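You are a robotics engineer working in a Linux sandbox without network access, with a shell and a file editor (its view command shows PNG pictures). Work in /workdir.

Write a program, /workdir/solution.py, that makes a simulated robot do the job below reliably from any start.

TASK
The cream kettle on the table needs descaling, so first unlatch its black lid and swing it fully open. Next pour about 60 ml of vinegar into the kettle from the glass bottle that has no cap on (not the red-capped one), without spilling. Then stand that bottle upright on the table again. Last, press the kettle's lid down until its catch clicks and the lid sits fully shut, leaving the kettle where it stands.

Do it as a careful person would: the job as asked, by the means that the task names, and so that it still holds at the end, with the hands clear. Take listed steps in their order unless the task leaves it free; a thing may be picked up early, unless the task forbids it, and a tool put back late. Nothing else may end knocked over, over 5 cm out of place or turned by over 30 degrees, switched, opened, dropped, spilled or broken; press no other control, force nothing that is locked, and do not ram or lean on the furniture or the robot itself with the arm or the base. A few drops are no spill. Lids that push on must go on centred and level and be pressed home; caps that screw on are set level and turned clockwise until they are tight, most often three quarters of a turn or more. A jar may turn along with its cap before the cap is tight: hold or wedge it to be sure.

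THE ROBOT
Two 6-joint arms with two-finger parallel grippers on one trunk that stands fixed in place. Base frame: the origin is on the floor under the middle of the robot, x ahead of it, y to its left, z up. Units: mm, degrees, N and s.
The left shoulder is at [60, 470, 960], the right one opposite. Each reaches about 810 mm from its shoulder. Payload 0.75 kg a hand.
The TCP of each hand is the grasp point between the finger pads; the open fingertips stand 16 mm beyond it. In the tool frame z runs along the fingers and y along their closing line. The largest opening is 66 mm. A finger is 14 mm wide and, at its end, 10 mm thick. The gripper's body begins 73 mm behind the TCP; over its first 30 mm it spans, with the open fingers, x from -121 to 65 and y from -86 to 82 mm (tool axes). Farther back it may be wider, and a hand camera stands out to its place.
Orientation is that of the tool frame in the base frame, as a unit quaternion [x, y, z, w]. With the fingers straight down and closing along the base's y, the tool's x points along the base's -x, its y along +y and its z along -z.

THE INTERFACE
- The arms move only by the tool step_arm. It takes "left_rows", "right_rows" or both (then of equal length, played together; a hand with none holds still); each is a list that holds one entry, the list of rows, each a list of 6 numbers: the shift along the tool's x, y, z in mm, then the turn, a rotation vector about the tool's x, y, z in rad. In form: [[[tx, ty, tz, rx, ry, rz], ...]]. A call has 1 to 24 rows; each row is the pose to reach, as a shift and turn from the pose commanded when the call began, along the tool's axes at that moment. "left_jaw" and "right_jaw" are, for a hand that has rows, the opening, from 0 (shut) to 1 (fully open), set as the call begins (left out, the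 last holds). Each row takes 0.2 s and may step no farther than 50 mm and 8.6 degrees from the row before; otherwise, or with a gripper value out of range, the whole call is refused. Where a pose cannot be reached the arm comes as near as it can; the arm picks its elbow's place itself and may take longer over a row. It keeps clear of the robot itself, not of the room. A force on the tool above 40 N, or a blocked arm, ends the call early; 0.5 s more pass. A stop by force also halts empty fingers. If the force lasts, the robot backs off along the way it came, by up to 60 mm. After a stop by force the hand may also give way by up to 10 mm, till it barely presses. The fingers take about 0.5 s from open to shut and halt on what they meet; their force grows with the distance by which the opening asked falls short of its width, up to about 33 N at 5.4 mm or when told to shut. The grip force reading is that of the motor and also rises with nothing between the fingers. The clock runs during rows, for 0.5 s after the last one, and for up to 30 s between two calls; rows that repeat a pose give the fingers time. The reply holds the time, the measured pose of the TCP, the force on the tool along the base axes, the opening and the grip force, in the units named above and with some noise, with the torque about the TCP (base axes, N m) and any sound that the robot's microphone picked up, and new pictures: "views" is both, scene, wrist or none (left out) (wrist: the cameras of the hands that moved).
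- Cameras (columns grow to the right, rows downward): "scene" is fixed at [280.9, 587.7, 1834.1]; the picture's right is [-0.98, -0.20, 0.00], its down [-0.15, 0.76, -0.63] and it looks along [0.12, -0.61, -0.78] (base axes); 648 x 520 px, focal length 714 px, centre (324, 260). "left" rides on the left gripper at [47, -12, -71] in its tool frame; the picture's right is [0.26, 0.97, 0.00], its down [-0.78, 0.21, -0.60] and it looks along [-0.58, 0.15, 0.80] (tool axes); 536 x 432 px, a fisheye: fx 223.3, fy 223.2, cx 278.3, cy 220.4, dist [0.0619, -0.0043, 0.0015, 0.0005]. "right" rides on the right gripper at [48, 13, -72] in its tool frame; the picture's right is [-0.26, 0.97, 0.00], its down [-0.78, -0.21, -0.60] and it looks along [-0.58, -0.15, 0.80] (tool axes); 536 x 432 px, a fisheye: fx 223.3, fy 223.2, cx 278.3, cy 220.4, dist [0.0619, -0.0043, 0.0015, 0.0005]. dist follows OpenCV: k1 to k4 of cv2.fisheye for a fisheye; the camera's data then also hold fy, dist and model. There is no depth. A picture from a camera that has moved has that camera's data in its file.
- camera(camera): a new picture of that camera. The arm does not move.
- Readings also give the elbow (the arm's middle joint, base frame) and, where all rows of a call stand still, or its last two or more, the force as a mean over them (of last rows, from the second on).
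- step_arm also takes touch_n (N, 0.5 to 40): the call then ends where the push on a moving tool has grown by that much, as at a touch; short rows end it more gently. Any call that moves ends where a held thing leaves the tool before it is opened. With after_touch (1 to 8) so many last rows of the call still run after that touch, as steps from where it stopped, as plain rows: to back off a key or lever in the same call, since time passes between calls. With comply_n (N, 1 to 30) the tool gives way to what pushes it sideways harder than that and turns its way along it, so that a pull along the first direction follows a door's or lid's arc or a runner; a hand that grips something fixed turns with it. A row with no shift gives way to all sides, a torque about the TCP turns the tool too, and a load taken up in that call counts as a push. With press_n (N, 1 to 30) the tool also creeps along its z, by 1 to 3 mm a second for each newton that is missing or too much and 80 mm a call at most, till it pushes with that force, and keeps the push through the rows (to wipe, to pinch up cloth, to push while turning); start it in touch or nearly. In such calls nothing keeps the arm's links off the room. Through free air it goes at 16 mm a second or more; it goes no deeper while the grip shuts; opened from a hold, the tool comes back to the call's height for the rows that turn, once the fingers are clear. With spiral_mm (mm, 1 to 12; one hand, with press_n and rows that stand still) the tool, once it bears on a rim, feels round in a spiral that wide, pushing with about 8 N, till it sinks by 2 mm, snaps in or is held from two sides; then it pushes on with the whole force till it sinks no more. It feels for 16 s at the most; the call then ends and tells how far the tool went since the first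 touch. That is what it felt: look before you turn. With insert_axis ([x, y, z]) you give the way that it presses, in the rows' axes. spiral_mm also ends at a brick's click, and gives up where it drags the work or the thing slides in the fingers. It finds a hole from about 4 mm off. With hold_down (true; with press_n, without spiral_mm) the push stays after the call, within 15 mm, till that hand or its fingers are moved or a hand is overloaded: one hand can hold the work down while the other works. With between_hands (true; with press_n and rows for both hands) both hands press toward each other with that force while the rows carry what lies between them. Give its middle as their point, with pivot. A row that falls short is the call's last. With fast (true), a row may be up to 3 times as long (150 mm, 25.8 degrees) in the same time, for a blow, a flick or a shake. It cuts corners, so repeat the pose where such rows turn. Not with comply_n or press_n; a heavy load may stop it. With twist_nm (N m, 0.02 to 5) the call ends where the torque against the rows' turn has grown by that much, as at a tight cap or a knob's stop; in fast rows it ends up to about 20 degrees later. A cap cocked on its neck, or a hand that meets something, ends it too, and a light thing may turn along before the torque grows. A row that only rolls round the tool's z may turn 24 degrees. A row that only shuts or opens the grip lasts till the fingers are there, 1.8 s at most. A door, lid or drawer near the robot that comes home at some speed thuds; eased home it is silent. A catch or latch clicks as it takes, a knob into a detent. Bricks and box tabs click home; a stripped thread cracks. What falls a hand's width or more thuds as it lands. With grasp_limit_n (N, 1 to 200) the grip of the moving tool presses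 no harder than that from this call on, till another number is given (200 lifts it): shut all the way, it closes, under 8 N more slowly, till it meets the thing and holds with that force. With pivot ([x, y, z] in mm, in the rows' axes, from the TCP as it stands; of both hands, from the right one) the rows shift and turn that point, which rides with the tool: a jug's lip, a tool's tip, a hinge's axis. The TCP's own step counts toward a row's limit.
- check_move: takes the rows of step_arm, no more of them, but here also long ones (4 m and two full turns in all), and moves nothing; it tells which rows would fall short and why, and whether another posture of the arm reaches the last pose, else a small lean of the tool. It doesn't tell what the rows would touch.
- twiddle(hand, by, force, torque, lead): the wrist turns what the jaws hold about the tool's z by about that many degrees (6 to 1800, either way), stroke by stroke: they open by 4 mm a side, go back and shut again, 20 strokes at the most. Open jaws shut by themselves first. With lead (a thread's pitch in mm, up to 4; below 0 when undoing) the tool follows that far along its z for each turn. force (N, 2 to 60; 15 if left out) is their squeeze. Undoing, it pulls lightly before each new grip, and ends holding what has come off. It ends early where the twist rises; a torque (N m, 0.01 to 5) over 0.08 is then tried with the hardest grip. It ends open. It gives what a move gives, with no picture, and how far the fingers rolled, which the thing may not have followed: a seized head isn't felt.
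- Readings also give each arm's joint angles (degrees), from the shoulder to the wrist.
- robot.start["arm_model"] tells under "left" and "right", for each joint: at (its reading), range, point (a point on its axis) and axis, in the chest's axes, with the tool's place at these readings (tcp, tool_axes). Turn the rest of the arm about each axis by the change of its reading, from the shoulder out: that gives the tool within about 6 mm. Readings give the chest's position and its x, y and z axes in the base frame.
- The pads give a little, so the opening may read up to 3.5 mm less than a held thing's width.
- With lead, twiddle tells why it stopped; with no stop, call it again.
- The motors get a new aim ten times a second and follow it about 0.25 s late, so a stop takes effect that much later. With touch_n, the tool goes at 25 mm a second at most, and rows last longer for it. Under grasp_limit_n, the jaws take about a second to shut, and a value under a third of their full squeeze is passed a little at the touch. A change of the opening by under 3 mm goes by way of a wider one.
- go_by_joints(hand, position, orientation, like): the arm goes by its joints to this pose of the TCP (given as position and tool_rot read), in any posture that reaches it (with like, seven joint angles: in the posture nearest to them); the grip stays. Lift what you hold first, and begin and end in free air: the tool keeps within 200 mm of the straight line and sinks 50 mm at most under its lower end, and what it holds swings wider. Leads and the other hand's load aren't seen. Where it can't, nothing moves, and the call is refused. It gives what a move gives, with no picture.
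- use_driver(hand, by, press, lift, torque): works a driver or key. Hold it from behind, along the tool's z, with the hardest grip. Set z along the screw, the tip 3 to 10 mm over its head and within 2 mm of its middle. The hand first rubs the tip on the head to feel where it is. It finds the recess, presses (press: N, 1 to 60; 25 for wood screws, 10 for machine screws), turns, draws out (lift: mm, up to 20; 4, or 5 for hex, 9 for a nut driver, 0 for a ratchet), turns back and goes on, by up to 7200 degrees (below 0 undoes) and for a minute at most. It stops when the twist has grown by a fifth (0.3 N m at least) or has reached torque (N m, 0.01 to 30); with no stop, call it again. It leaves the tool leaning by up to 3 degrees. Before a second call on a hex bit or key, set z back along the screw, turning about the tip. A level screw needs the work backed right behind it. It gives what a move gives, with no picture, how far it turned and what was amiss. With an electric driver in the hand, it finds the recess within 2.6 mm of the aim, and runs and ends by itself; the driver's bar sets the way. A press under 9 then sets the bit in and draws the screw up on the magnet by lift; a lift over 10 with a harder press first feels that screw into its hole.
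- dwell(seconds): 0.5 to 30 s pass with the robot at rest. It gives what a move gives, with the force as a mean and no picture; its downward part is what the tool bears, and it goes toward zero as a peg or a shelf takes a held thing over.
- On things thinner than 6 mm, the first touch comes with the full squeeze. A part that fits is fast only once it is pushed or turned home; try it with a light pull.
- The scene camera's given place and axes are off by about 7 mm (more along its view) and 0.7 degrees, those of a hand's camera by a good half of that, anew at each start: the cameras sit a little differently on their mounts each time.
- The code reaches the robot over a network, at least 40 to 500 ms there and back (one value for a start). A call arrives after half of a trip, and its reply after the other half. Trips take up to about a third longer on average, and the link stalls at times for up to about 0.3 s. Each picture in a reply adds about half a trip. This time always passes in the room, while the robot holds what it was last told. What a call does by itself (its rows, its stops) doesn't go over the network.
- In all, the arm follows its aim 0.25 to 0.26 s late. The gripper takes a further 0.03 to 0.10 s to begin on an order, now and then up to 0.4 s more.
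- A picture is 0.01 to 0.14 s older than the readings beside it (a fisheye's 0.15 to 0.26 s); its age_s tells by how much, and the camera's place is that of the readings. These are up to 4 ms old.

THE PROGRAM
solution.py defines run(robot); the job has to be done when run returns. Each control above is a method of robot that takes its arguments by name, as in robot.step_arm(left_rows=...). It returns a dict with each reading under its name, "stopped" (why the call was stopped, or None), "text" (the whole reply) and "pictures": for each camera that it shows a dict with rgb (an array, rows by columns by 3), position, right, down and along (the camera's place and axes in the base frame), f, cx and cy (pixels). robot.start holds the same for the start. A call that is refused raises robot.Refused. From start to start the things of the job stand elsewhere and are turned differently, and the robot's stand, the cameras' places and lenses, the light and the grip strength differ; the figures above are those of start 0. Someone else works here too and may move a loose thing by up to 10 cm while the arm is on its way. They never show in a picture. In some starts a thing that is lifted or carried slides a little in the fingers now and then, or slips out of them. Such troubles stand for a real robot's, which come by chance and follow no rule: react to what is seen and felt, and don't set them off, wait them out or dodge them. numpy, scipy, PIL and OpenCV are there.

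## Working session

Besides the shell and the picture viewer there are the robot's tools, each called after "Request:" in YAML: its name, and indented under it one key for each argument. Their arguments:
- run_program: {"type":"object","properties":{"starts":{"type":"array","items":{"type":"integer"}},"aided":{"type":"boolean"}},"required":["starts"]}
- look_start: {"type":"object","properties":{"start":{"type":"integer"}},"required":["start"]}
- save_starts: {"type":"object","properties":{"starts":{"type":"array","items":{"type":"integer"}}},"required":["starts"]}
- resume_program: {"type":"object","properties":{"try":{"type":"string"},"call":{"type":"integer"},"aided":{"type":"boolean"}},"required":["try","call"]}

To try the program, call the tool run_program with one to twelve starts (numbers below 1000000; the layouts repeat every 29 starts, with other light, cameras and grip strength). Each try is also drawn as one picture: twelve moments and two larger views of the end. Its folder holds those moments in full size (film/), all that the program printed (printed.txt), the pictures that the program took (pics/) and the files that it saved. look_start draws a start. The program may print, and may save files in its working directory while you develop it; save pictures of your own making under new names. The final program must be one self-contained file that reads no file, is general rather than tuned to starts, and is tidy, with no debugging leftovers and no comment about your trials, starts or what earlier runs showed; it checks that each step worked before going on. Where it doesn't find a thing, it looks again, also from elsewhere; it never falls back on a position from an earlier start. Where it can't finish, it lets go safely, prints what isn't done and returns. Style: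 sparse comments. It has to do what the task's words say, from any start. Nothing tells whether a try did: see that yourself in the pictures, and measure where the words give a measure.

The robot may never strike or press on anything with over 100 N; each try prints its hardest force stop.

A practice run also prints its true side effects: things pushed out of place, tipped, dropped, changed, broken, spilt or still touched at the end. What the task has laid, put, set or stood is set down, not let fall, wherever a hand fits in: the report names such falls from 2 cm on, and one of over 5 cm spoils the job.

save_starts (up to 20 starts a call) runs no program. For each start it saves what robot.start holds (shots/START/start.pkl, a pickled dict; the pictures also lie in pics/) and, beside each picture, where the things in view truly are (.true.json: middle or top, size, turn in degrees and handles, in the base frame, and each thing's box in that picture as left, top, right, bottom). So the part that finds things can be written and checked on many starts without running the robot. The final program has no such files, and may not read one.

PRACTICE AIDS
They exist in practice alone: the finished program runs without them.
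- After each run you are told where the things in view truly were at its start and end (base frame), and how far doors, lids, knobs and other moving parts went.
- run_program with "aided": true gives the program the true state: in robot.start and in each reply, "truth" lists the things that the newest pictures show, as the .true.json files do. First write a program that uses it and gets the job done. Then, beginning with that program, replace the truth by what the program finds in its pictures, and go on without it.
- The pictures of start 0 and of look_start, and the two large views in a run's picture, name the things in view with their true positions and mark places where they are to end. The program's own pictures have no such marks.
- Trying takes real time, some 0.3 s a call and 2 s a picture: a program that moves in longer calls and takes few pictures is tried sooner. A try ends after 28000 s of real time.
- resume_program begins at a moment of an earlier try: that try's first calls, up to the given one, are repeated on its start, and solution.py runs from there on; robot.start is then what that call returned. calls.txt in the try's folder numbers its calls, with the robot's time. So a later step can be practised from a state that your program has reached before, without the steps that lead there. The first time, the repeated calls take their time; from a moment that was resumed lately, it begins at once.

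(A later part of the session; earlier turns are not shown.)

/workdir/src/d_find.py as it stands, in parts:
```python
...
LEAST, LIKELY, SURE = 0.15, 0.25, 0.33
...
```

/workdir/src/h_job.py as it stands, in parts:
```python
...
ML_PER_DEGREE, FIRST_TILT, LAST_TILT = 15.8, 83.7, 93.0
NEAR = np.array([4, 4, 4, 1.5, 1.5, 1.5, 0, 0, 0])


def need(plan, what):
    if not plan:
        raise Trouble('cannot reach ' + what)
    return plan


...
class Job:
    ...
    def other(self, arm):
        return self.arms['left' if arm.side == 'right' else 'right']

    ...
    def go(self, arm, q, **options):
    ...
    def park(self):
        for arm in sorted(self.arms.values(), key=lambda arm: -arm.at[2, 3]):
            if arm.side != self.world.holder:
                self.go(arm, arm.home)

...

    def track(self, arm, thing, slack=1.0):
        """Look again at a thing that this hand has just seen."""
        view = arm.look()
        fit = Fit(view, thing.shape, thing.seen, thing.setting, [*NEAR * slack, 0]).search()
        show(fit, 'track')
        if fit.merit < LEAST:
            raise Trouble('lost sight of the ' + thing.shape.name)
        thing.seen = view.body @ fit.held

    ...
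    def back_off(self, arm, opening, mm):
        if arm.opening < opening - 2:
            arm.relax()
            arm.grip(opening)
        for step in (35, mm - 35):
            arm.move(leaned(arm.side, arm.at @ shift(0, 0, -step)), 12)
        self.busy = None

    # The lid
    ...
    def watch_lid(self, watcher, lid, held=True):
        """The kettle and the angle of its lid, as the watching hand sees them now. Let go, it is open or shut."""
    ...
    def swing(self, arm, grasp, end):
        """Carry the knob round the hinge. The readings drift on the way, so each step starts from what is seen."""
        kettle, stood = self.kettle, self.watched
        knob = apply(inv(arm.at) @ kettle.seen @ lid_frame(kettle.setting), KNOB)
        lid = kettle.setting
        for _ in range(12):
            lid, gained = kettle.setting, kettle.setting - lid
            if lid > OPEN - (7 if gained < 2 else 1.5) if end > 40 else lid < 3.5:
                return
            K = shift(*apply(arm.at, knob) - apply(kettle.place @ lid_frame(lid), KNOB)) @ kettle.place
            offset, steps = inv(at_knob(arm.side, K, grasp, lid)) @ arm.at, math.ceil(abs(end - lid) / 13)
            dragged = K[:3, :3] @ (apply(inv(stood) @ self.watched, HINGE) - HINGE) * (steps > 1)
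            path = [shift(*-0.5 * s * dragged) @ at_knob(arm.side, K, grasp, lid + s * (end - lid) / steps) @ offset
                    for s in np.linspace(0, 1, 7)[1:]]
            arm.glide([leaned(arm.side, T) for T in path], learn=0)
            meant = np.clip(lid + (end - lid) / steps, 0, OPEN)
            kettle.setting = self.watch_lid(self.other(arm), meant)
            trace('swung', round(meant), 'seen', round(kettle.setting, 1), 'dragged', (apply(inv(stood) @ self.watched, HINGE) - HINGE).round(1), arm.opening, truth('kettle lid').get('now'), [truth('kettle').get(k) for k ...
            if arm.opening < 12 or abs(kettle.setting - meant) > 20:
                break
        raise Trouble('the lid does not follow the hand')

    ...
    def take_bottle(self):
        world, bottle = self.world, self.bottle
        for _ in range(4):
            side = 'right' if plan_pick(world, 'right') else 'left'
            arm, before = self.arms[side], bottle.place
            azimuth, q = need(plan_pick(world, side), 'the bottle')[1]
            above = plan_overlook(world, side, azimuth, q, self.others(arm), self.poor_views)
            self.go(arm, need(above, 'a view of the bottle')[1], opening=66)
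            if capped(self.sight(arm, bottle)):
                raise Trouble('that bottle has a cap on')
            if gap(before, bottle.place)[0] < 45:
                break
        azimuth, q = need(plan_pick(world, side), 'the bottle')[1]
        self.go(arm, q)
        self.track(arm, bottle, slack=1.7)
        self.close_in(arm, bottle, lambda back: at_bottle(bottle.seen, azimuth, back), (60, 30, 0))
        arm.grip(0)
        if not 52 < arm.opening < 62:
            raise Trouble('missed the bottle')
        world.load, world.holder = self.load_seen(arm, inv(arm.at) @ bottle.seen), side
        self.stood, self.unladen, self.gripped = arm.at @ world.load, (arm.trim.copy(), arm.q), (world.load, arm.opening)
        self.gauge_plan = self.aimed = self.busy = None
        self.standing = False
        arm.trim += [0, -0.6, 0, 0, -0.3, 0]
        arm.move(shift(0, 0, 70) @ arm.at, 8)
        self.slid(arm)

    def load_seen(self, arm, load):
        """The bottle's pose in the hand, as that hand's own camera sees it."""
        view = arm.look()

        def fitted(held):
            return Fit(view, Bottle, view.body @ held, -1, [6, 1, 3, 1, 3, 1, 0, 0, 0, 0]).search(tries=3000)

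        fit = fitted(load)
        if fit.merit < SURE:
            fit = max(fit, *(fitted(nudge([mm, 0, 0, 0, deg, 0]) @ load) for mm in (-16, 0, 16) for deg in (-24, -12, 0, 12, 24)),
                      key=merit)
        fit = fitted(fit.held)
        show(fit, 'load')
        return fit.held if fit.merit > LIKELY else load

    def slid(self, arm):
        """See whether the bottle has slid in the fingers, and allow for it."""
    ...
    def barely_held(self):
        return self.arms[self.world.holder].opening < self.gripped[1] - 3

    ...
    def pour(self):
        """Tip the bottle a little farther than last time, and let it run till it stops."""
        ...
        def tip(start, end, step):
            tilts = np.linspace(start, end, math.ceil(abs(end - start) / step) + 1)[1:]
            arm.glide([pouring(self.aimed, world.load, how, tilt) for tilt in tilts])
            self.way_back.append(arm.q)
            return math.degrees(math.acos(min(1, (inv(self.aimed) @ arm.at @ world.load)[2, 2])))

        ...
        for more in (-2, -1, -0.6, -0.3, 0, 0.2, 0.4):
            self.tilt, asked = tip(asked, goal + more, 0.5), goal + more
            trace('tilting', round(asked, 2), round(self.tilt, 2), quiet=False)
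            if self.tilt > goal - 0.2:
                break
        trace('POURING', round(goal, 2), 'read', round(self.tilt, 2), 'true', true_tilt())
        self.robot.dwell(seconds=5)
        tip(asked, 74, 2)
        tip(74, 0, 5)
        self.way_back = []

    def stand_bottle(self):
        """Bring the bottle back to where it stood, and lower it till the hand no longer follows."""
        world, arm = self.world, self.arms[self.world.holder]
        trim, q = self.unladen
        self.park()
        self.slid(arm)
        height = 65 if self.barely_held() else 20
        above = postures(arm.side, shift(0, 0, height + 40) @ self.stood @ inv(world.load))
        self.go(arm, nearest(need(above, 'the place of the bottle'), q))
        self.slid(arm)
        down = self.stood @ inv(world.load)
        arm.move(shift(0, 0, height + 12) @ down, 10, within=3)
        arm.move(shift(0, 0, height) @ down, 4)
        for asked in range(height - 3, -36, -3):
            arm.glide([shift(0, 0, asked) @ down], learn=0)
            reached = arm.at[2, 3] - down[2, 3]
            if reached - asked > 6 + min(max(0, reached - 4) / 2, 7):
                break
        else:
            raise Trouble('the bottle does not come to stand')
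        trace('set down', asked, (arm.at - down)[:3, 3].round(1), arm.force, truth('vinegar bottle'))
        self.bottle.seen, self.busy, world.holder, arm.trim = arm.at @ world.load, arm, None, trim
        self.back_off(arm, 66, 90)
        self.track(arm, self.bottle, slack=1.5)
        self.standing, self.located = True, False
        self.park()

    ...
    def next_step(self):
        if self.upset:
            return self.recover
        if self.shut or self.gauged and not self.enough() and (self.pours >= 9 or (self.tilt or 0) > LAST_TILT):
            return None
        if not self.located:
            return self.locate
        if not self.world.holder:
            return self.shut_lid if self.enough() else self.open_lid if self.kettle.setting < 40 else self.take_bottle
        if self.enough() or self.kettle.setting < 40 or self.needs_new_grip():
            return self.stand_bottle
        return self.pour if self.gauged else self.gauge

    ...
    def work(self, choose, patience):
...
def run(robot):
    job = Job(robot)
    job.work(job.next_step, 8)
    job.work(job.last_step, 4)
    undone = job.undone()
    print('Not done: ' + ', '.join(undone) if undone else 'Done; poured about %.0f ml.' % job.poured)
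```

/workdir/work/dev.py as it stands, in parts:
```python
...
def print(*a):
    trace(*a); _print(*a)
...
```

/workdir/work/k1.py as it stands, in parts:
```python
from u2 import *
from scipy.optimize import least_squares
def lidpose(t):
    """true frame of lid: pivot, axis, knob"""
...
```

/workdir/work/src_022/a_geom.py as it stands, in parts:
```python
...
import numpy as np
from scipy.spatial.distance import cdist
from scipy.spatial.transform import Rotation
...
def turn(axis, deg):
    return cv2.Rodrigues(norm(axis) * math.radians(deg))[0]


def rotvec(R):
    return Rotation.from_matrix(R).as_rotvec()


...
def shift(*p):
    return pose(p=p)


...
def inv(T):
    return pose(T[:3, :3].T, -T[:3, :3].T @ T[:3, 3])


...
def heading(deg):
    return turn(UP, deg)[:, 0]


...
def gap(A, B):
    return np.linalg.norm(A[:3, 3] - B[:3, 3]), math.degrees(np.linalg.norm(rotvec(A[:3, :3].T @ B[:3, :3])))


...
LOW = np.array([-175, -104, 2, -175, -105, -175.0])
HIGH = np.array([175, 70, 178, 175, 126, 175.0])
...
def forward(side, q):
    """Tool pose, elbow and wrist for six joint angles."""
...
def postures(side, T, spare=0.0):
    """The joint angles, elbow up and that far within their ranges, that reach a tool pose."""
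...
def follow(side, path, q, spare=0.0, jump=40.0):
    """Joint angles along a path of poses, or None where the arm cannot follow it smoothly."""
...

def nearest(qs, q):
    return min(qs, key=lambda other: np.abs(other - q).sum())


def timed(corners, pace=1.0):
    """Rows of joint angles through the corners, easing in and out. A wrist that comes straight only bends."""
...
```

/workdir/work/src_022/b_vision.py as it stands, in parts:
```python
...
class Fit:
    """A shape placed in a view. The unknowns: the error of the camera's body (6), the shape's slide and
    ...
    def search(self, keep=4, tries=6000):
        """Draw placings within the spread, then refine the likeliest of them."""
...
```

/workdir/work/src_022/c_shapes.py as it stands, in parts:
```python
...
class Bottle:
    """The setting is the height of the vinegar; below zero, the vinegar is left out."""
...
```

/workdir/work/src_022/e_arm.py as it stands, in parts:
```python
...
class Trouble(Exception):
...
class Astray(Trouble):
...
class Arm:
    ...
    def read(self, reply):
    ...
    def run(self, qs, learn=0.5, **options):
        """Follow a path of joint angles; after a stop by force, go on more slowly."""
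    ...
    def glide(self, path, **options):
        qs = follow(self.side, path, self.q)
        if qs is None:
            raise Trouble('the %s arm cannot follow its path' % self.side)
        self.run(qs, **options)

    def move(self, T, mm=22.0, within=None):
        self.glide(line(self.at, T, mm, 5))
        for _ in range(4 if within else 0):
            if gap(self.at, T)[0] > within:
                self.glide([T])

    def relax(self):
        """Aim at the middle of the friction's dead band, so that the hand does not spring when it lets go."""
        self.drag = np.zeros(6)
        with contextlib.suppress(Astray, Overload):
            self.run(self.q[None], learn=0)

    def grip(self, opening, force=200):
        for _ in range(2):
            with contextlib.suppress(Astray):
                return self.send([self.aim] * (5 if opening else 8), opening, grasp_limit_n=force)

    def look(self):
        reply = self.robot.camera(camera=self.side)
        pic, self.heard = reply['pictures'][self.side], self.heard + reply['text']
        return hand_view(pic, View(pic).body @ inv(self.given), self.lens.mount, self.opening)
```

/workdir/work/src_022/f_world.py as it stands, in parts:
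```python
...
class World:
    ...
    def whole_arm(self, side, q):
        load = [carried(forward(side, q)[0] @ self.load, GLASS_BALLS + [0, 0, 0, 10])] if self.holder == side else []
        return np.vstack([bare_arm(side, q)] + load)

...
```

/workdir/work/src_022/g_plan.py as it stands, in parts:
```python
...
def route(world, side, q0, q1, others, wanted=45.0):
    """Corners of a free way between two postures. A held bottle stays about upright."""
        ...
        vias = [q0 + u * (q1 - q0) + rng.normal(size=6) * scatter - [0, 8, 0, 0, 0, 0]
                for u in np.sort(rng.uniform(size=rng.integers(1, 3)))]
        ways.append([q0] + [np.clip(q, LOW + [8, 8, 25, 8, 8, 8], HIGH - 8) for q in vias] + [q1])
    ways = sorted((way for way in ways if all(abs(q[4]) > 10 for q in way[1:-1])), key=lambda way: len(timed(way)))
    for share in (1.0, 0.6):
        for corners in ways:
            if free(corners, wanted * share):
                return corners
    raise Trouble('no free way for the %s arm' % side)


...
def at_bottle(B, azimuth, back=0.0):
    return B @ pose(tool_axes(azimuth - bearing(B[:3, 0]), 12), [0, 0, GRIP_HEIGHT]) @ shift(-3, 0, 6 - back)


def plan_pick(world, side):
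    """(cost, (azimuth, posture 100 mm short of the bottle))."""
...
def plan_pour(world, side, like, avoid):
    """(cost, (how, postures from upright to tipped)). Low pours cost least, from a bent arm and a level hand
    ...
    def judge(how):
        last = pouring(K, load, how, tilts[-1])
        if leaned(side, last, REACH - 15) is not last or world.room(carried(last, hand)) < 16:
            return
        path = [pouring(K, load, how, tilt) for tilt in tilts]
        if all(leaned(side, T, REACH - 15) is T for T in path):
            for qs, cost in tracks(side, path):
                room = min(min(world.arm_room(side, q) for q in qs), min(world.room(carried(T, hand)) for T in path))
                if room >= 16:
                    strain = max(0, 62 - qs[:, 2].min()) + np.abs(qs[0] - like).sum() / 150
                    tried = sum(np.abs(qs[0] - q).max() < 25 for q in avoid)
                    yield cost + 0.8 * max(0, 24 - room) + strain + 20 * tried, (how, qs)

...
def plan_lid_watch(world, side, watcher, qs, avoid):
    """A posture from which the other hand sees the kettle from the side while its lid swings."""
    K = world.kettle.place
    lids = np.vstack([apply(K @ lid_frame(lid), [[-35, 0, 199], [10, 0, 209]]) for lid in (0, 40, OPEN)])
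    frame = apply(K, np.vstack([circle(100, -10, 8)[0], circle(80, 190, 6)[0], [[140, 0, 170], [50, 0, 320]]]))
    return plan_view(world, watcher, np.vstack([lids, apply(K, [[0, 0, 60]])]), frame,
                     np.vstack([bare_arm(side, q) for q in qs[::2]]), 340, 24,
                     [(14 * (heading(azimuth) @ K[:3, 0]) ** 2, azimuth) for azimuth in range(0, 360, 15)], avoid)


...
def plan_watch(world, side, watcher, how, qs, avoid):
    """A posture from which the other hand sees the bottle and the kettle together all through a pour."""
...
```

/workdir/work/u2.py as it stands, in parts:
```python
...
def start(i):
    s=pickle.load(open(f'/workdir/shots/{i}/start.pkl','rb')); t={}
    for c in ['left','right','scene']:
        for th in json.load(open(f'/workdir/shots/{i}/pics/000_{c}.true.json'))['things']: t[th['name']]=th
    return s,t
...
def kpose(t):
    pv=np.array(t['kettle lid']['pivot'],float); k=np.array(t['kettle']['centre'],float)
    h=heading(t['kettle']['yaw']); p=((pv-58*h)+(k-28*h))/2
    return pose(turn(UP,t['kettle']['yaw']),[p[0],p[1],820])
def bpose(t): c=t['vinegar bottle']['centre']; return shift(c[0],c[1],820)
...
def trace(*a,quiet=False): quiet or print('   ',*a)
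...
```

```bash
cd /workdir; python3 - <<'EOF'
p='src/a_geom.py'; s=open(p).read()
s=s.replace('''from scipy.spatial.distance''','''from scipy.optimize import least_squares
from scipy.spatial.distance''')
s=s.replace('''def nearest(qs, q):''','''def compromise(side, T, q):
    """For a pose that the arm cannot take from q: a posture that keeps its place and gives up some of its turn."""
    def misses(p):
        D = inv(T) @ forward(side, p)[0]
        return np.r_[3 * D[:3, 3], np.degrees(rotvec(D[:3, :3])), 0.15 * (p - q)]

    return least_squares(misses, np.clip(q, LOW + 2.1, HIGH - 2.1), bounds=(LOW + 2, HIGH - 2)).x


def nearest(qs, q):''')
open(p,'w').write(s)

p='src/e_arm.py'; s=open(p).read()
s=s.replace('''        qs = follow(self.side, path, self.q)
        if qs is None:
            raise Trouble('the %s arm cannot follow its path' % self.side)
        self.run(qs, **options)
''','''        qs = [self.q]
        for T in path:
            exact = follow(self.side, [T], qs[-1], jump=30)
            qs.append(compromise(self.side, T, qs[-1]) if exact is None else exact[0])
            trace('COMPROMISE', np.round(gap(forward(self.side, qs[-1])[0], T), 1), qs[-1].round(), quiet=exact is not None)
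            if np.any(np.array(gap(forward(self.side, qs[-1])[0], T)) > [8, 30]):
                raise Astray('the %s arm cannot follow its path' % self.side)
        self.run(np.array(qs[1:]), **options)
''')
open(p,'w').write(s)

p='src/g_plan.py'; s=open(p).read()
s=s.replace('''                if room >= 16:
                    strain''','''                if room >= 16 and np.abs(qs[:, 4]).min() > 16:
                    strain''')
s=s.replace("[(14 * (heading(azimuth) @ K[:3, 0]) ** 2, azimuth)","[(14 * (heading(azimuth) @ K[:3, 0] + 0.3) ** 2, azimuth)")
open(p,'w').write(s)
EOF
cd work; cat > t_pour3.py <<'EOF'
from u2 import *
home=np.array([0,-19.2,90.9,0,108.9,0.])
class R:
    def __init__(s,st): s.start=st
s,t=start(0); J=Job(R(s)); W=J.world
for i in (range(29) if len(sys.argv)<2 else map(int,sys.argv[1:])):
    s,t=start(i); W.holder=None; W.kettle.place=kpose(t); W.bottle.place=bpose(t); t0=time.time()
    W.kettle.setting=82; c=plan_pick(W,'right'); az,q=c[1]
    load=inv(at_bottle(np.eye(4),az)); W.holder,W.load='right',load
    gr=np.array([25,1,120,-79,-49,59.])
    c,(how,qs)=plan_pour(W,'right',gr,[]); t1=time.time(); wc,w=plan_watch(W,'right','left',how,qs,[]); t2=time.time(); out=[]
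    for side,a,b,o in (('right',gr,qs[0],w),('right',qs[0],gr,w)):
        try: out.append(len(timed(route(W,side,a,b,W.whole_arm('left' if side=='right' else 'right',o)))))
        except Trouble: out.append(None)
    print(i,round(t['kettle']['yaw']),round(c),how,qs[0].round(),'q5',qs[:,4].round(),'q4',qs[[0,-1],3].round(),round(wc),out,'t',round(t1-t0),round(t2-t1),flush=True)
EOF
(python3 t_pour3.py $(seq 0 14) > o1.txt &  python3 t_pour3.py $(seq 15 28) > o2.txt; wait); cat o1.txt o2.txt
```

```text
0 -82 42 (250, -90, 350) [ 60.  25.  60.  47.  25. -48.] q5 [25. 29. 32. 35. 37. 38. 39.] q4 [47. 94.] 6 [26, 25] t 4 1
1 -103 40 (280, -90, 350) [ 72.  25.  60.  41.  23. -42.] q5 [23. 26. 29. 31. 33. 35. 36.] q4 [41. 95.] 6 [26, 25] t 3 1
2 55 15 (160, -90, 260) [  52.   19.   87.   83.   71. -103.] q5 [71. 74. 78. 82. 84. 86. 88.] q4 [83. 91.] 4 [36, 35] t 5 1
3 120 17 (170, 90, 240) [ 62.  24.  83. -91.  40. 102.] q5 [40. 45. 50. 54. 57. 60. 62.] q4 [ -91. -101.] 13 [17, 17] t 3 1
4 72 9 (100, -90, 240) [ 66.   6. 110. -51. -20.  46.] q5 [-20. -26. -31. -37. -42. -47. -51.] q4 [-51. -55.] 5 [14, 14] t 4 1
5 -123 41 (290, -105, 340) [ 81.  22.  66. -54.  23.  55.] q5 [23. 22. 22. 23. 24. 26. 28.] q4 [-54.  59.] 5 [24, 23] t 5 1
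6 -102 37 (280, -90, 350) [ 67.  15.  76.  60.  24. -62.] q5 [24. 28. 32. 36. 39. 41. 43.] q4 [ 60. 100.] 4 [27, 27] t 4 1
7 -119 37 (290, -90, 350) [ 61.   9.  83.  64.  22. -66.] q5 [22. 27. 32. 36. 39. 42. 43.] q4 [ 64. 103.] 5 [27, 27] t 4 1
8 -82 37 (270, -90, 350) [ 55.   7.  86.  76.  44. -82.] q5 [44. 49. 53. 57. 60. 62. 63.] q4 [76. 96.] 5 [29, 29] t 4 1
9 81 9 (100, -90, 240) [ 69.  15.  96. -69. -23.  63.] q5 [-23. -28. -34. -39. -43. -47. -51.] q4 [-69. -63.] 7 [15, 15] t 3 1
10 -58 11 (190, -90, 240) [ 84.  29.  74.  93. -41. -84.] q5 [-41. -37. -33. -31. -31. -33. -37.] q4 [93. 40.] 6 [None, None] t 1 1
11 137 35 (30, -90, 340) [ 52.  19.  71.  64.  28. -67.] q5 [28. 32. 36. 40. 43. 45. 46.] q4 [64. 98.] 5 [28, 28] t 4 1
12 -96 37 (270, -90, 350) [ 68.  18.  71.  50.  21. -52.] q5 [21. 25. 28. 32. 35. 37. 38.] q4 [ 50. 100.] 5 [26, 26] t 3 1
13 -94 37 (270, -90, 350) [ 66.  15.  75.  59.  23. -61.] q5 [23. 28. 32. 35. 39. 41. 42.] q4 [ 59. 100.] 5 [27, 27] t 3 1
14 84 9 (100, -90, 240) [ 61.  21.  88. -83. -33.  74.] q5 [-33. -38. -42. -47. -51. -54. -57.] q4 [-83. -73.] 10 [13, 13] t 1 1
15 -71 38 (240, -90, 350) [ 62.  23.  63.  46.  23. -47.] q5 [23. 27. 30. 33. 35. 37. 37.] q4 [46. 96.] 6 [26, 25] t 3 1
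16 -87 36 (270, -90, 350) [  75.    9.   83. -119.  -20.  117.] q5 [-20. -25. -29. -33. -37. -39. -41.] q4 [-119.  -75.] 5 [17, 17] t 3 1
17 58 17 (120, -90, 280) [ 58.  23.  76. -98. -29.  92.] q5 [-29. -34. -39. -43. -46. -49. -51.] q4 [-98. -78.] 3 [14, 13] t 5 1
18 -13 8 (190, -90, 240) [ 56.  -1. 118. -68. -33.  57.] q5 [-33. -38. -43. -49. -54. -58. -62.] q4 [-68. -66.] 2 [17, 17] t 2 1
19 77 9 (100, -90, 240) [ 57.  20.  90. -80. -30.  72.] q5 [-30. -35. -40. -45. -49. -52. -55.] q4 [-80. -71.] 10 [12, 12] t 2 1
20 139 34 (180, 120, 250) [ 35.  36.  60.  79.  44. -87.] q5 [44. 40. 36. 33. 31. 30. 32.] q4 [ 79. -35.] 7 [30, 29] t 6 1
21 77 11 (110, -90, 260) [ 74.   1. 112. -68. -24.  61.] q5 [-24. -30. -36. -41. -47. -51. -54.] q4 [-68. -62.] 5 [17, 17] t 4 1
22 -79 36 (250, -90, 350) [  62.    6.   88. -115.  -21.  112.] q5 [-21. -26. -30. -34. -38. -41. -43.] q4 [-115.  -75.] 5 [14, 14] t 4 1
23 -132 43 (70, 90, 350) [ 51.  20.  67. -58.  27.  60.] q5 [27. 32. 35. 39. 41. 43. 44.] q4 [-58. -96.] 9 [18, 19] t 5 1
24 -23 32 (190, -105, 280) [ 82.  33.  59. -64.  22.  66.] q5 [22. 19. 18. 18. 19. 21. 24.] q4 [-64.  65.] 4 [24, 25] t 4 0
25 15 8 (190, -90, 240) [ 50.   9. 105. -91. -62.  69.] q5 [-62. -66. -70. -74. -77. -80. -82.] q4 [-91. -85.] 3 [10, 10] t 2 1
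26 -39 37 (210, -90, 350) [ 60.  20.  67.  54.  25. -56.] q5 [25. 29. 33. 36. 39. 41. 42.] q4 [54. 97.] 5 [26, 26] t 4 1
27 -13 8 (190, -90, 240) [ 59.  21.  87. -81. -28.  74.] q5 [-28. -33. -38. -42. -46. -50. -52.] q4 [-81. -70.] 3 [13, 13] t 1 1
28 79 9 (100, -90, 240) [ 64.   8. 107. -66. -27.  58.] q5 [-27. -32. -38. -43. -48. -52. -56.] q4 [-66. -63.] 10 [14, 14] t 3 1
```

```bash
cd /workdir; python3 - <<'EOF'
p='src/h_job.py'; s=open(p).read()
def rep(a,b):
    global s
    assert s.count(a)==1,a
    s=s.replace(a,b)
rep('''    def track(self, arm, thing, slack=1.0):
        """Look again at a thing that this hand has just seen."""
        view = arm.look()
        fit = Fit(view, thing.shape, thing.seen, thing.setting, [*NEAR * slack, 0]).search()
''','''    def track(self, arm, thing, wide=False):
        """Look again at a thing that this hand has just seen; after a long move the readings are farther off."""
        view, place = arm.look(), thing.seen
        if wide:
            place = view.body @ Fit(view, thing.shape, place, thing.setting, [*FAR, 0]).search(8, 12000).held
        fit = Fit(view, thing.shape, place, thing.setting, [*NEAR, 0]).search()
''')
rep('''NEAR = np.array([4, 4, 4, 1.5, 1.5, 1.5, 0, 0, 0])
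''','''NEAR, FAR = [4, 4, 4, 1.5, 1.5, 1.5, 0, 0, 0], [11, 11, 11, 3, 3, 3, 0, 0, 0]
''')
rep("self.track(arm, bottle, slack=1.7)","self.track(arm, bottle, wide=True)")
rep("self.track(arm, self.bottle, slack=1.5)","self.track(arm, self.bottle, wide=True)")
rep("back), (60, 30, 0))","back), (65, 40, 25, 12, 0))")
rep('''            kettle.setting = self.watch_lid(self.other(arm), meant)
''','''            seen = self.watch_lid(self.other(arm), meant)
            kettle.setting = min(seen, meant + 2) if end > 40 else max(seen, meant - 2)
''')
rep("trace('swung', round(meant), 'seen', round(kettle.setting, 1)","trace('swung', round(meant), 'seen', round(seen, 1)")
rep("abs(kettle.setting - meant) > 20","abs(seen - meant) > 20")
rep('''        arm.relax()
        start, stood = arm.at, self.watched
''','''        arm.relax()
        for force in (5, 2, 1) if lid else ():
            arm.grip(0, force)
            trace('eased', force, arm.opening)
        start, stood = arm.at, self.watched
''')
rep('''        fit = fitted(load)
        if fit.merit < SURE:
''','''        if arm.opening < 50:
            # The fingers have slid up to where the bottle is as narrow as their opening.
            z, r = np.array(Bottle.wall[:0:-1]).T
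            load = load @ shift(0, 0, inv(load)[2, 3] - min(np.interp(arm.opening / 2, r, z) + 6, 156))
        fit = fitted(load)
        if fit.merit < SURE or arm.opening < 50:
''')
rep('''        trim, q = self.unladen
        self.park()
        self.slid(arm)
        height = 65 if self.barely_held() else 20
        above = postures(arm.side, shift(0, 0, height + 40) @ self.stood @ inv(world.load))
        self.go(arm, nearest(need(above, 'the place of the bottle'), q))
        self.slid(arm)
        down = self.stood @ inv(world.load)
        arm.move(shift(0, 0, height + 12) @ down, 10, within=3)
        arm.move(shift(0, 0, height) @ down, 4)
        for asked in range(height - 3, -36, -3):
''','''        trim, q = self.unladen
        self.park()
        self.slid(arm)
        x, y, height = (arm.at @ world.load - self.stood)[:3, 3]
        if math.hypot(x, y) < 30 and height < 25:
            down = shift(x, y, 0) @ self.stood @ inv(world.load)
        else:
            height = 35 if self.barely_held() else 20
            above = postures(arm.side, shift(0, 0, height + 40) @ self.stood @ inv(world.load))
            self.go(arm, nearest(need(above, 'the place of the bottle'), q))
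            self.slid(arm)
            down = self.stood @ inv(world.load)
            arm.move(shift(0, 0, height + 12) @ down, 10, within=3)
        arm.move(shift(0, 0, height) @ down, 4)
        for asked in np.arange(height - 3, -36, -3):
''')
rep('''        try:
            self.go(arm, q)
        except Trouble:
            self.poor_pours.append(q)
            self.pour_plan = None
            raise
        return how
''','''        self.go(arm, q)
        return how
''')
rep('''        tip(74, 0, 5)
        self.way_back = []
''','''        tip(74, 0, 5)
        self.way_back = []

    def try_pour(self):
        """A way of pouring that the arm cannot keep to is not tried again."""
        try:
            self.pour()
        except (Astray, Overload):
            if self.pour_plan:
                self.poor_pours.append(self.pour_plan[2])
            self.pour_plan = None
            raise
''')
rep("return self.pour if self.gauged","return self.try_pour if self.gauged")
rep("job.work(job.next_step, 8)","job.work(job.next_step, 10)")
open(p,'w').write(s)
p='src/g_plan.py'; s=open(p).read()
rep("raise Trouble('no free way","raise Astray('no free way")
open(p,'w').write(s)
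EOF
grep -n "except Astray" -B6 -A3 src/h_job.py | head -30
```

```text
39-    def go(self, arm, q, **options):
40-        for last_try in (False, False, True):
41-            try:
42-                if options or np.abs(q - arm.q).max() > 2:
43-                    arm.run(timed(route(self.world, arm.side, arm.q, q, self.others(arm))), **options)
44-                return
45:            except Astray:
46-                if last_try:
47-                    raise
48-
```

```bash
cd /workdir; cat work/build.sh; cat work/keep.sh; work/build.sh; wc -l src/*.py solution.py; ls; ls work | head -100
```

```text
#!/bin/bash
cd /workdir && cat src/[a-y]_*.py work/dev.py "$@" > solution.py && python3 -m py_compile solution.py && python3 -m pyflakes solution.py 2>/dev/null
#!/bin/bash
# keep a copy of each run's pictures outside runs/
mkdir -p /workdir/data; for d in /workdir/runs/*/; do n=$(basename $d); if [ -d $d/pics ] && [ ! -d /workdir/data/$n ]; then mkdir /workdir/data/$n; cp $d/pics/*.png /workdir/data/$n/; fi; done
   185 src/a_geom.py
   247 src/b_vision.py
   161 src/c_shapes.py
    74 src/d_find.py
   121 src/e_arm.py
   100 src/f_world.py
   245 src/g_plan.py
   558 src/h_job.py
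  1756 solution.py
  3447 total
__pycache__
data
pics
runs
shots
solution.py
src
src_old
start0
work
b0.png
b1.png
base.py
build.sh
bundle.py
cal_f.py
cal_f2.py
cal_f3.py
cal_f4.py
cal_k.py
dev.py
diag_pour.py
e1.py
e2.py
e3.py
e4.py
e5.py
e6.py
edge.py
fing.pkl
g1.py
g2.py
g3.py
g_l.py
g_set.py
g_t.py
g_u.py
g_v.py
gauges.pkl
k0.png
k1.png
k1.py
k2.py
k3.jpg
k3.py
k4.py
k5.py
k6.py
k7.py
keep.sh
kin.py
kmodel.py
kp.pkl
l_f.py
l_p.py
l_set.py
l_t.py
lidf.pkl
lids.pkl
m0.png
m1.png
m2.png
m3.png
m4.png
m5.png
mont.py
o1.txt
o2.txt
p.sh
plot.py
r_rel.py
r_rel2.py
r_tr.py
s.sh
solid.py
solution_018.py
src_017
src_018
src_022
summ.py
t1.py
t2.py
t3.py
t4.py
t5.py
t6.py
t7.py
t_aim.py
t_cal.py
t_hand.py
t_lay.py
t_lens.py
t_lid.py
t_lidw.py
t_ls.py
t_plan.py
t_plan2.py
t_pour.py
t_pour2.py
t_pour3.py
t_pw.py
t_q.py
t_q2.py
t_q3.py
t_slid.py
u2.py
util.py
v.png
v1.jpg
v1.py
```

```bash
cd /workdir; cat src/a_geom.py src/e_arm.py
```

```text
import contextlib
import copy
import math

import cv2
import numpy as np
from scipy.optimize import least_squares
from scipy.spatial.distance import cdist
from scipy.spatial.transform import Rotation

X, Y, UP = np.eye(3)


# ---- Geometry ----

def norm(v):
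    v = np.asarray(v, float)
    return v / np.maximum(np.linalg.norm(v, axis=-1, keepdims=True), 1e-9)


def turn(axis, deg):
    return cv2.Rodrigues(norm(axis) * math.radians(deg))[0]


def rotvec(R):
    return Rotation.from_matrix(R).as_rotvec()


def pose(R=np.eye(3), p=(0, 0, 0)):
    T = np.eye(4)
    T[:3, :3], T[:3, 3] = R, p
    return T


def shift(*p):
    return pose(p=p)


def nudge(x):
    return pose(cv2.Rodrigues(np.radians(x[3:6]))[0], x[:3])


def inv(T):
    return pose(T[:3, :3].T, -T[:3, :3].T @ T[:3, 3])


def apply(T, points):
    return np.asarray(points, float) @ T[:3, :3].T + T[:3, 3]


def heading(deg):
    return turn(UP, deg)[:, 0]


def bearing(v):
    return math.degrees(math.atan2(v[1], v[0]))


def gap(A, B):
    return np.linalg.norm(A[:3, 3] - B[:3, 3]), math.degrees(np.linalg.norm(rotvec(A[:3, :3].T @ B[:3, :3])))


def line(A, B, mm=30.0, deg=6.0):
    d, a = gap(A, B)
    n, w = max(1, math.ceil(max(d / mm, a / deg))), rotvec(A[:3, :3].T @ B[:3, :3])
    return [pose(A[:3, :3] @ cv2.Rodrigues(w * s)[0], A[:3, 3] + s * (B[:3, 3] - A[:3, 3]))
            for s in np.arange(1, n + 1) / n]


def spaced(points, n):
    """n points along a polyline, with their tangents."""
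    points = np.asarray(points, float)
    s = np.r_[0, np.cumsum(np.linalg.norm(np.diff(points, axis=0), axis=1))]
    t, h = (np.arange(n) + 0.5) / n * s[-1], s[-1] / n / 2
    before, here, after = (np.column_stack([np.interp(t + d, s, c) for c in points.T]) for d in (-h, 0, h))
    return here, norm(after - before)


def circle(r, z, n, lo=0.0, hi=360.0):
    """Points, tangents and outward directions of a level arc."""
    a = np.radians(lo + (np.arange(n) + 0.5) / n * (hi - lo))
    out = np.column_stack([np.cos(a), np.sin(a), 0 * a])
    return out * r + UP * z, np.cross(UP, out), out


def to_revolved(P, profile):
    """Signed distance to a solid of revolution given as (z, r) pairs."""
    r, z = np.hypot(P[..., 0], P[..., 1]), P[..., 2]
    side = r - np.interp(z, profile[:, 0], profile[:, 1])
    ends = np.maximum(profile[0, 0] - z, z - profile[-1, 0])
    return np.hypot(np.maximum(side, 0), np.maximum(ends, 0)) + np.minimum(np.maximum(side, ends), 0)


def to_polyline(P, corners):
    corners, best = np.asarray(corners, float), np.inf
    for a, b in zip(corners, corners[1:]):
        s = np.clip((P - a) @ (b - a) / ((b - a) @ (b - a)), 0, 1)
        best = np.minimum(best, ((P - a - s[..., None] * (b - a)) ** 2).sum(-1))
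    return np.sqrt(best)


# ---- The arms' kinematics ----

SHOULDER = {'left': np.array([60.0, 470.0, 960.0]), 'right': np.array([60.0, -470.0, 960.0])}
UPPER, FORE, HAND = (60.0, 300.0), 300.0, 200.0
LOW = np.array([-175, -104, 2, -175, -105, -175.0])
HIGH = np.array([175, 70, 178, 175, 126, 175.0])
JOINT_STEP = np.array([3.5, 3.5, 4.5, 7, 7, 7])
SIGNS = {'left': np.array([-1, 1, 1, -1, 1, -1.0]), 'right': np.ones(6)}
LEVEL = turn(Y, 90)


def tool_axes(azimuth, dip, roll=0.0):
    """Fingers point along the azimuth, dipped below the horizon; unrolled, the camera is underneath."""
    return turn(UP, azimuth) @ turn(Y, dip) @ LEVEL @ turn(UP, roll)


def forward(side, q):
    """Tool pose, elbow and wrist for six joint angles."""
    R = turn(UP, q[0]) @ turn(Y, q[1])
    elbow = SHOULDER[side] + R @ [UPPER[0], 0, UPPER[1]]
    R = R @ turn(Y, q[2] - 90)
    wrist = elbow + R[:, 0] * FORE
    R = R @ turn(X, q[3]) @ turn(Y, q[4]) @ turn(X, q[5])
    return pose(R @ LEVEL, wrist + R[:, 0] * HAND), elbow, wrist


def postures(side, T, spare=0.0):
    """The joint angles, elbow up and that far within their ranges, that reach a tool pose."""
    w = T[:3, 3] - HAND * T[:3, 2] - SHOULDER[side]
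    out, d, upper = math.hypot(w[0], w[1]), np.linalg.norm(w), math.hypot(*UPPER)
    if not 60 < d < upper + FORE - 0.5:
        return []
    lean = math.degrees(math.atan2(*UPPER))
    a0 = bearing(w)
    a1 = math.degrees(math.atan2(out, w[2]) - math.acos((upper ** 2 + d * d - FORE ** 2) / (2 * upper * d))) - lean
    a2 = 180 - math.degrees(math.acos((upper ** 2 + FORE ** 2 - d * d) / (2 * upper * FORE))) + lean
    M = (turn(UP, a0) @ turn(Y, a1 + a2 - 90)).T @ T[:3, :3] @ LEVEL.T
    found = []
    for s in (1, -1):
        wrist = np.degrees([math.atan2(s * M[1, 0], -s * M[2, 0]), s * math.acos(min(max(M[0, 0], -1), 1)),
                            math.atan2(s * M[0, 1], s * M[0, 2])])
        q = np.array([a0, a1, a2, *wrist])
        if np.all(q > LOW + spare) and np.all(q < HIGH - spare):
            found.append(q)
    return found


def follow(side, path, q, spare=0.0, jump=40.0):
    """Joint angles along a path of poses, or None where the arm cannot follow it smoothly."""
    qs = []
    for T in path:
        options = [o for o in postures(side, T, spare) if np.abs(o - q).max() < jump]
        if not options:
            return None
        q = options[0]
        qs.append(q)
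    return np.array(qs)


def compromise(side, T, q):
    """For a pose that the arm cannot take from q: a posture that keeps its place and gives up some of its turn."""
    def misses(p):
        D = inv(T) @ forward(side, p)[0]
        return np.r_[3 * D[:3, 3], np.degrees(rotvec(D[:3, :3])), 0.15 * (p - q)]

    return least_squares(misses, np.clip(q, LOW + 2.1, HIGH - 2.1), bounds=(LOW + 2, HIGH - 2)).x


def nearest(qs, q):
    return min(qs, key=lambda other: np.abs(other - q).sum())


def timed(corners, pace=1.0):
    """Rows of joint angles through the corners, easing in and out. A wrist that comes straight only bends."""
    corners = np.array(corners)
    for i, (a, b) in enumerate(zip(corners, corners[1:])):
        if a[4] * b[4] < 0 and abs(a[4]) > 2:
            straight = np.tile(a + (b - a) * a[4] / (a[4] - b[4]), (4, 1))
            straight[:, 4] = np.sign(a[4]) * np.array([10, 4, -4, -10])
            return np.vstack([timed([*corners[:i + 1], straight[0]], pace), straight[1:3],
                              timed([straight[3], *corners[i + 1:]], pace)])
    s = np.r_[0, np.cumsum(np.abs(np.diff(corners, axis=0) / JOINT_STEP).max(1) / pace + 1e-6)]
    steps = np.r_[0.3, 0.65, np.ones(max(0, math.ceil(s[-1] - 1.9))), 0.65, 0.3]
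    return np.column_stack([np.interp(np.cumsum(steps) / steps.sum() * s[-1], s, c) for c in corners.T])


# ---- Driving an arm ----

class Trouble(Exception):
    pass


class Overload(Trouble):
    pass


class Astray(Trouble):
    pass


class Unseen(Trouble):
    pass


class Arm:
    """Moves so that the readings, not the commands, follow a path: it allows for sag and joint friction."""

    def __init__(self, robot, side):
        self.robot, self.side, self.heard = robot, side, ''
        self.read(robot.start)
        self.aim, self.home = self.at.copy(), self.q.copy()
        self.trim, self.drag = np.zeros(6), np.zeros(6)
        pic = robot.start['pictures'][side]
        self.given = inv(self.at) @ View(pic).body
        self.lens = hand_view(pic, self.at, fit_mount(side, pic, self.opening), self.opening)

    def read(self, reply):
        side = self.side
        self.at = pose(Rotation.from_quat(reply[side + '_tool_rot']).as_matrix(), reply[side + '_position'])
        q = np.delete(reply[side + '_joint angles'], 2) * SIGNS[side]
        self.q = nearest(postures(side, self.at, -3) + [q + 0.5], q)
        self.opening = reply[side + '_opening']
        self.heard += reply['text']
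        trace(setattr(self, 'force', np.array(reply[side + '_wrist_force'])), quiet=True)

    def send(self, aims, opening=None, **options):
        rows = []
        for T in aims:
            rows += line(rows[-1] if rows else self.aim, T, 48, 8.3)[:-1] + [T]
        if opening is not None:
            options[self.side + '_jaw'] = min(opening / 66, 1.0)
        for i in range(0, len(rows), 24):
            steps = [inv(self.aim) @ T for T in rows[i:i + 24]]
            options[self.side + '_rows'] = [[[float(v) for v in (*D[:3, 3], *rotvec(D[:3, :3]))] for D in steps]]
            try:
                reply = self.robot.step_arm(**options)
            except self.robot.Refused as refusal:
                raise Trouble(refusal)
            self.read(reply)
            self.aim, why = rows[i:i + 24][-1], reply['stopped']
            if why or 'out of reach' in reply['text']:
                trace('STOPPED', why, self.q.round(), [l for l in reply['text'].split('\n') if 'reach' in l])
                self.aim = self.at.copy()
                kind = Astray if not why else Overload if 'force' in why else Trouble
                raise kind(why or 'the %s arm fell short' % self.side)

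    def aims_along(self, qs, pace):
        """The more the arm is stretched, the more its friction reads as force, and the shorter its steps."""
        aims, last = [], self.q
        before = nearest(postures(self.side, self.aim, -3) + [self.q + 3], self.q)
        for q in qs:
            self.drag, last = np.clip(self.drag + (q - last) / 0.3, -1, 1), q
            out = np.linalg.norm((forward(self.side, q)[2] - SHOULDER[self.side])[:2])
            friction, sag = np.array([0.05, 0.0021 * out, 0.35, 0.1, 0.25, 0.1]), 0.004 * (out - 150)
            ahead = np.clip(q + self.trim + friction * self.drag - [0, sag, 0, 0, 0, 0], LOW + 0.5, HIGH - 0.5)
            count = 1 + int(np.abs(ahead - before)[1:3].max() / (pace * np.interp(q[2], [52, 80], [1.7, 7])))
            aims += [forward(self.side, step)[0] for step in np.linspace(before, ahead, count + 1)[1:]]
            before = ahead
        return aims + aims[-1:]

    def run(self, qs, learn=0.5, **options):
        """Follow a path of joint angles; after a stop by force, go on more slowly."""
        for pace in (1.0, 0.5, 0.25):
            try:
                self.send(self.aims_along(qs, pace), **options)
                break
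            except Overload:
                if pace < 0.3:
                    raise
                qs = qs[np.abs(qs - self.q).max(1).argmin():]
                qs = np.vstack([timed([self.q, qs[0]], 0.4), qs])
        self.trim = np.clip(self.trim + learn * np.clip(qs[-1] - self.q, -1.5, 1.5), -4, 4)
        trace('run', self.side, len(qs), 'at', self.at[:3, 3].round(1), 'err', (self.at - forward(self.side, qs[-1])[0])[:3, 3].round(1), 'q', self.q.round(), 'trim', self.trim.round(1), 'F', self.force, 'open', self.opening)

    def glide(self, path, **options):
        qs = [self.q]
        for T in path:
            exact = follow(self.side, [T], qs[-1], jump=30)
            qs.append(compromise(self.side, T, qs[-1]) if exact is None else exact[0])
            trace('COMPROMISE', np.round(gap(forward(self.side, qs[-1])[0], T), 1), qs[-1].round(), quiet=exact is not None)
            if np.any(np.array(gap(forward(self.side, qs[-1])[0], T)) > [8, 30]):
                raise Astray('the %s arm cannot follow its path' % self.side)
        self.run(np.array(qs[1:]), **options)

    def move(self, T, mm=22.0, within=None):
        self.glide(line(self.at, T, mm, 5))
        for _ in range(4 if within else 0):
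            if gap(self.at, T)[0] > within:
                self.glide([T])

    def relax(self):
        """Aim at the middle of the friction's dead band, so that the hand does not spring when it lets go."""
        self.drag = np.zeros(6)
        with contextlib.suppress(Astray, Overload):
            self.run(self.q[None], learn=0)

    def grip(self, opening, force=200):
        for _ in range(2):
            with contextlib.suppress(Astray):
                return self.send([self.aim] * (5 if opening else 8), opening, grasp_limit_n=force)

    def look(self):
        reply = self.robot.camera(camera=self.side)
        pic, self.heard = reply['pictures'][self.side], self.heard + reply['text']
        return hand_view(pic, View(pic).body @ inv(self.given), self.lens.mount, self.opening)
```

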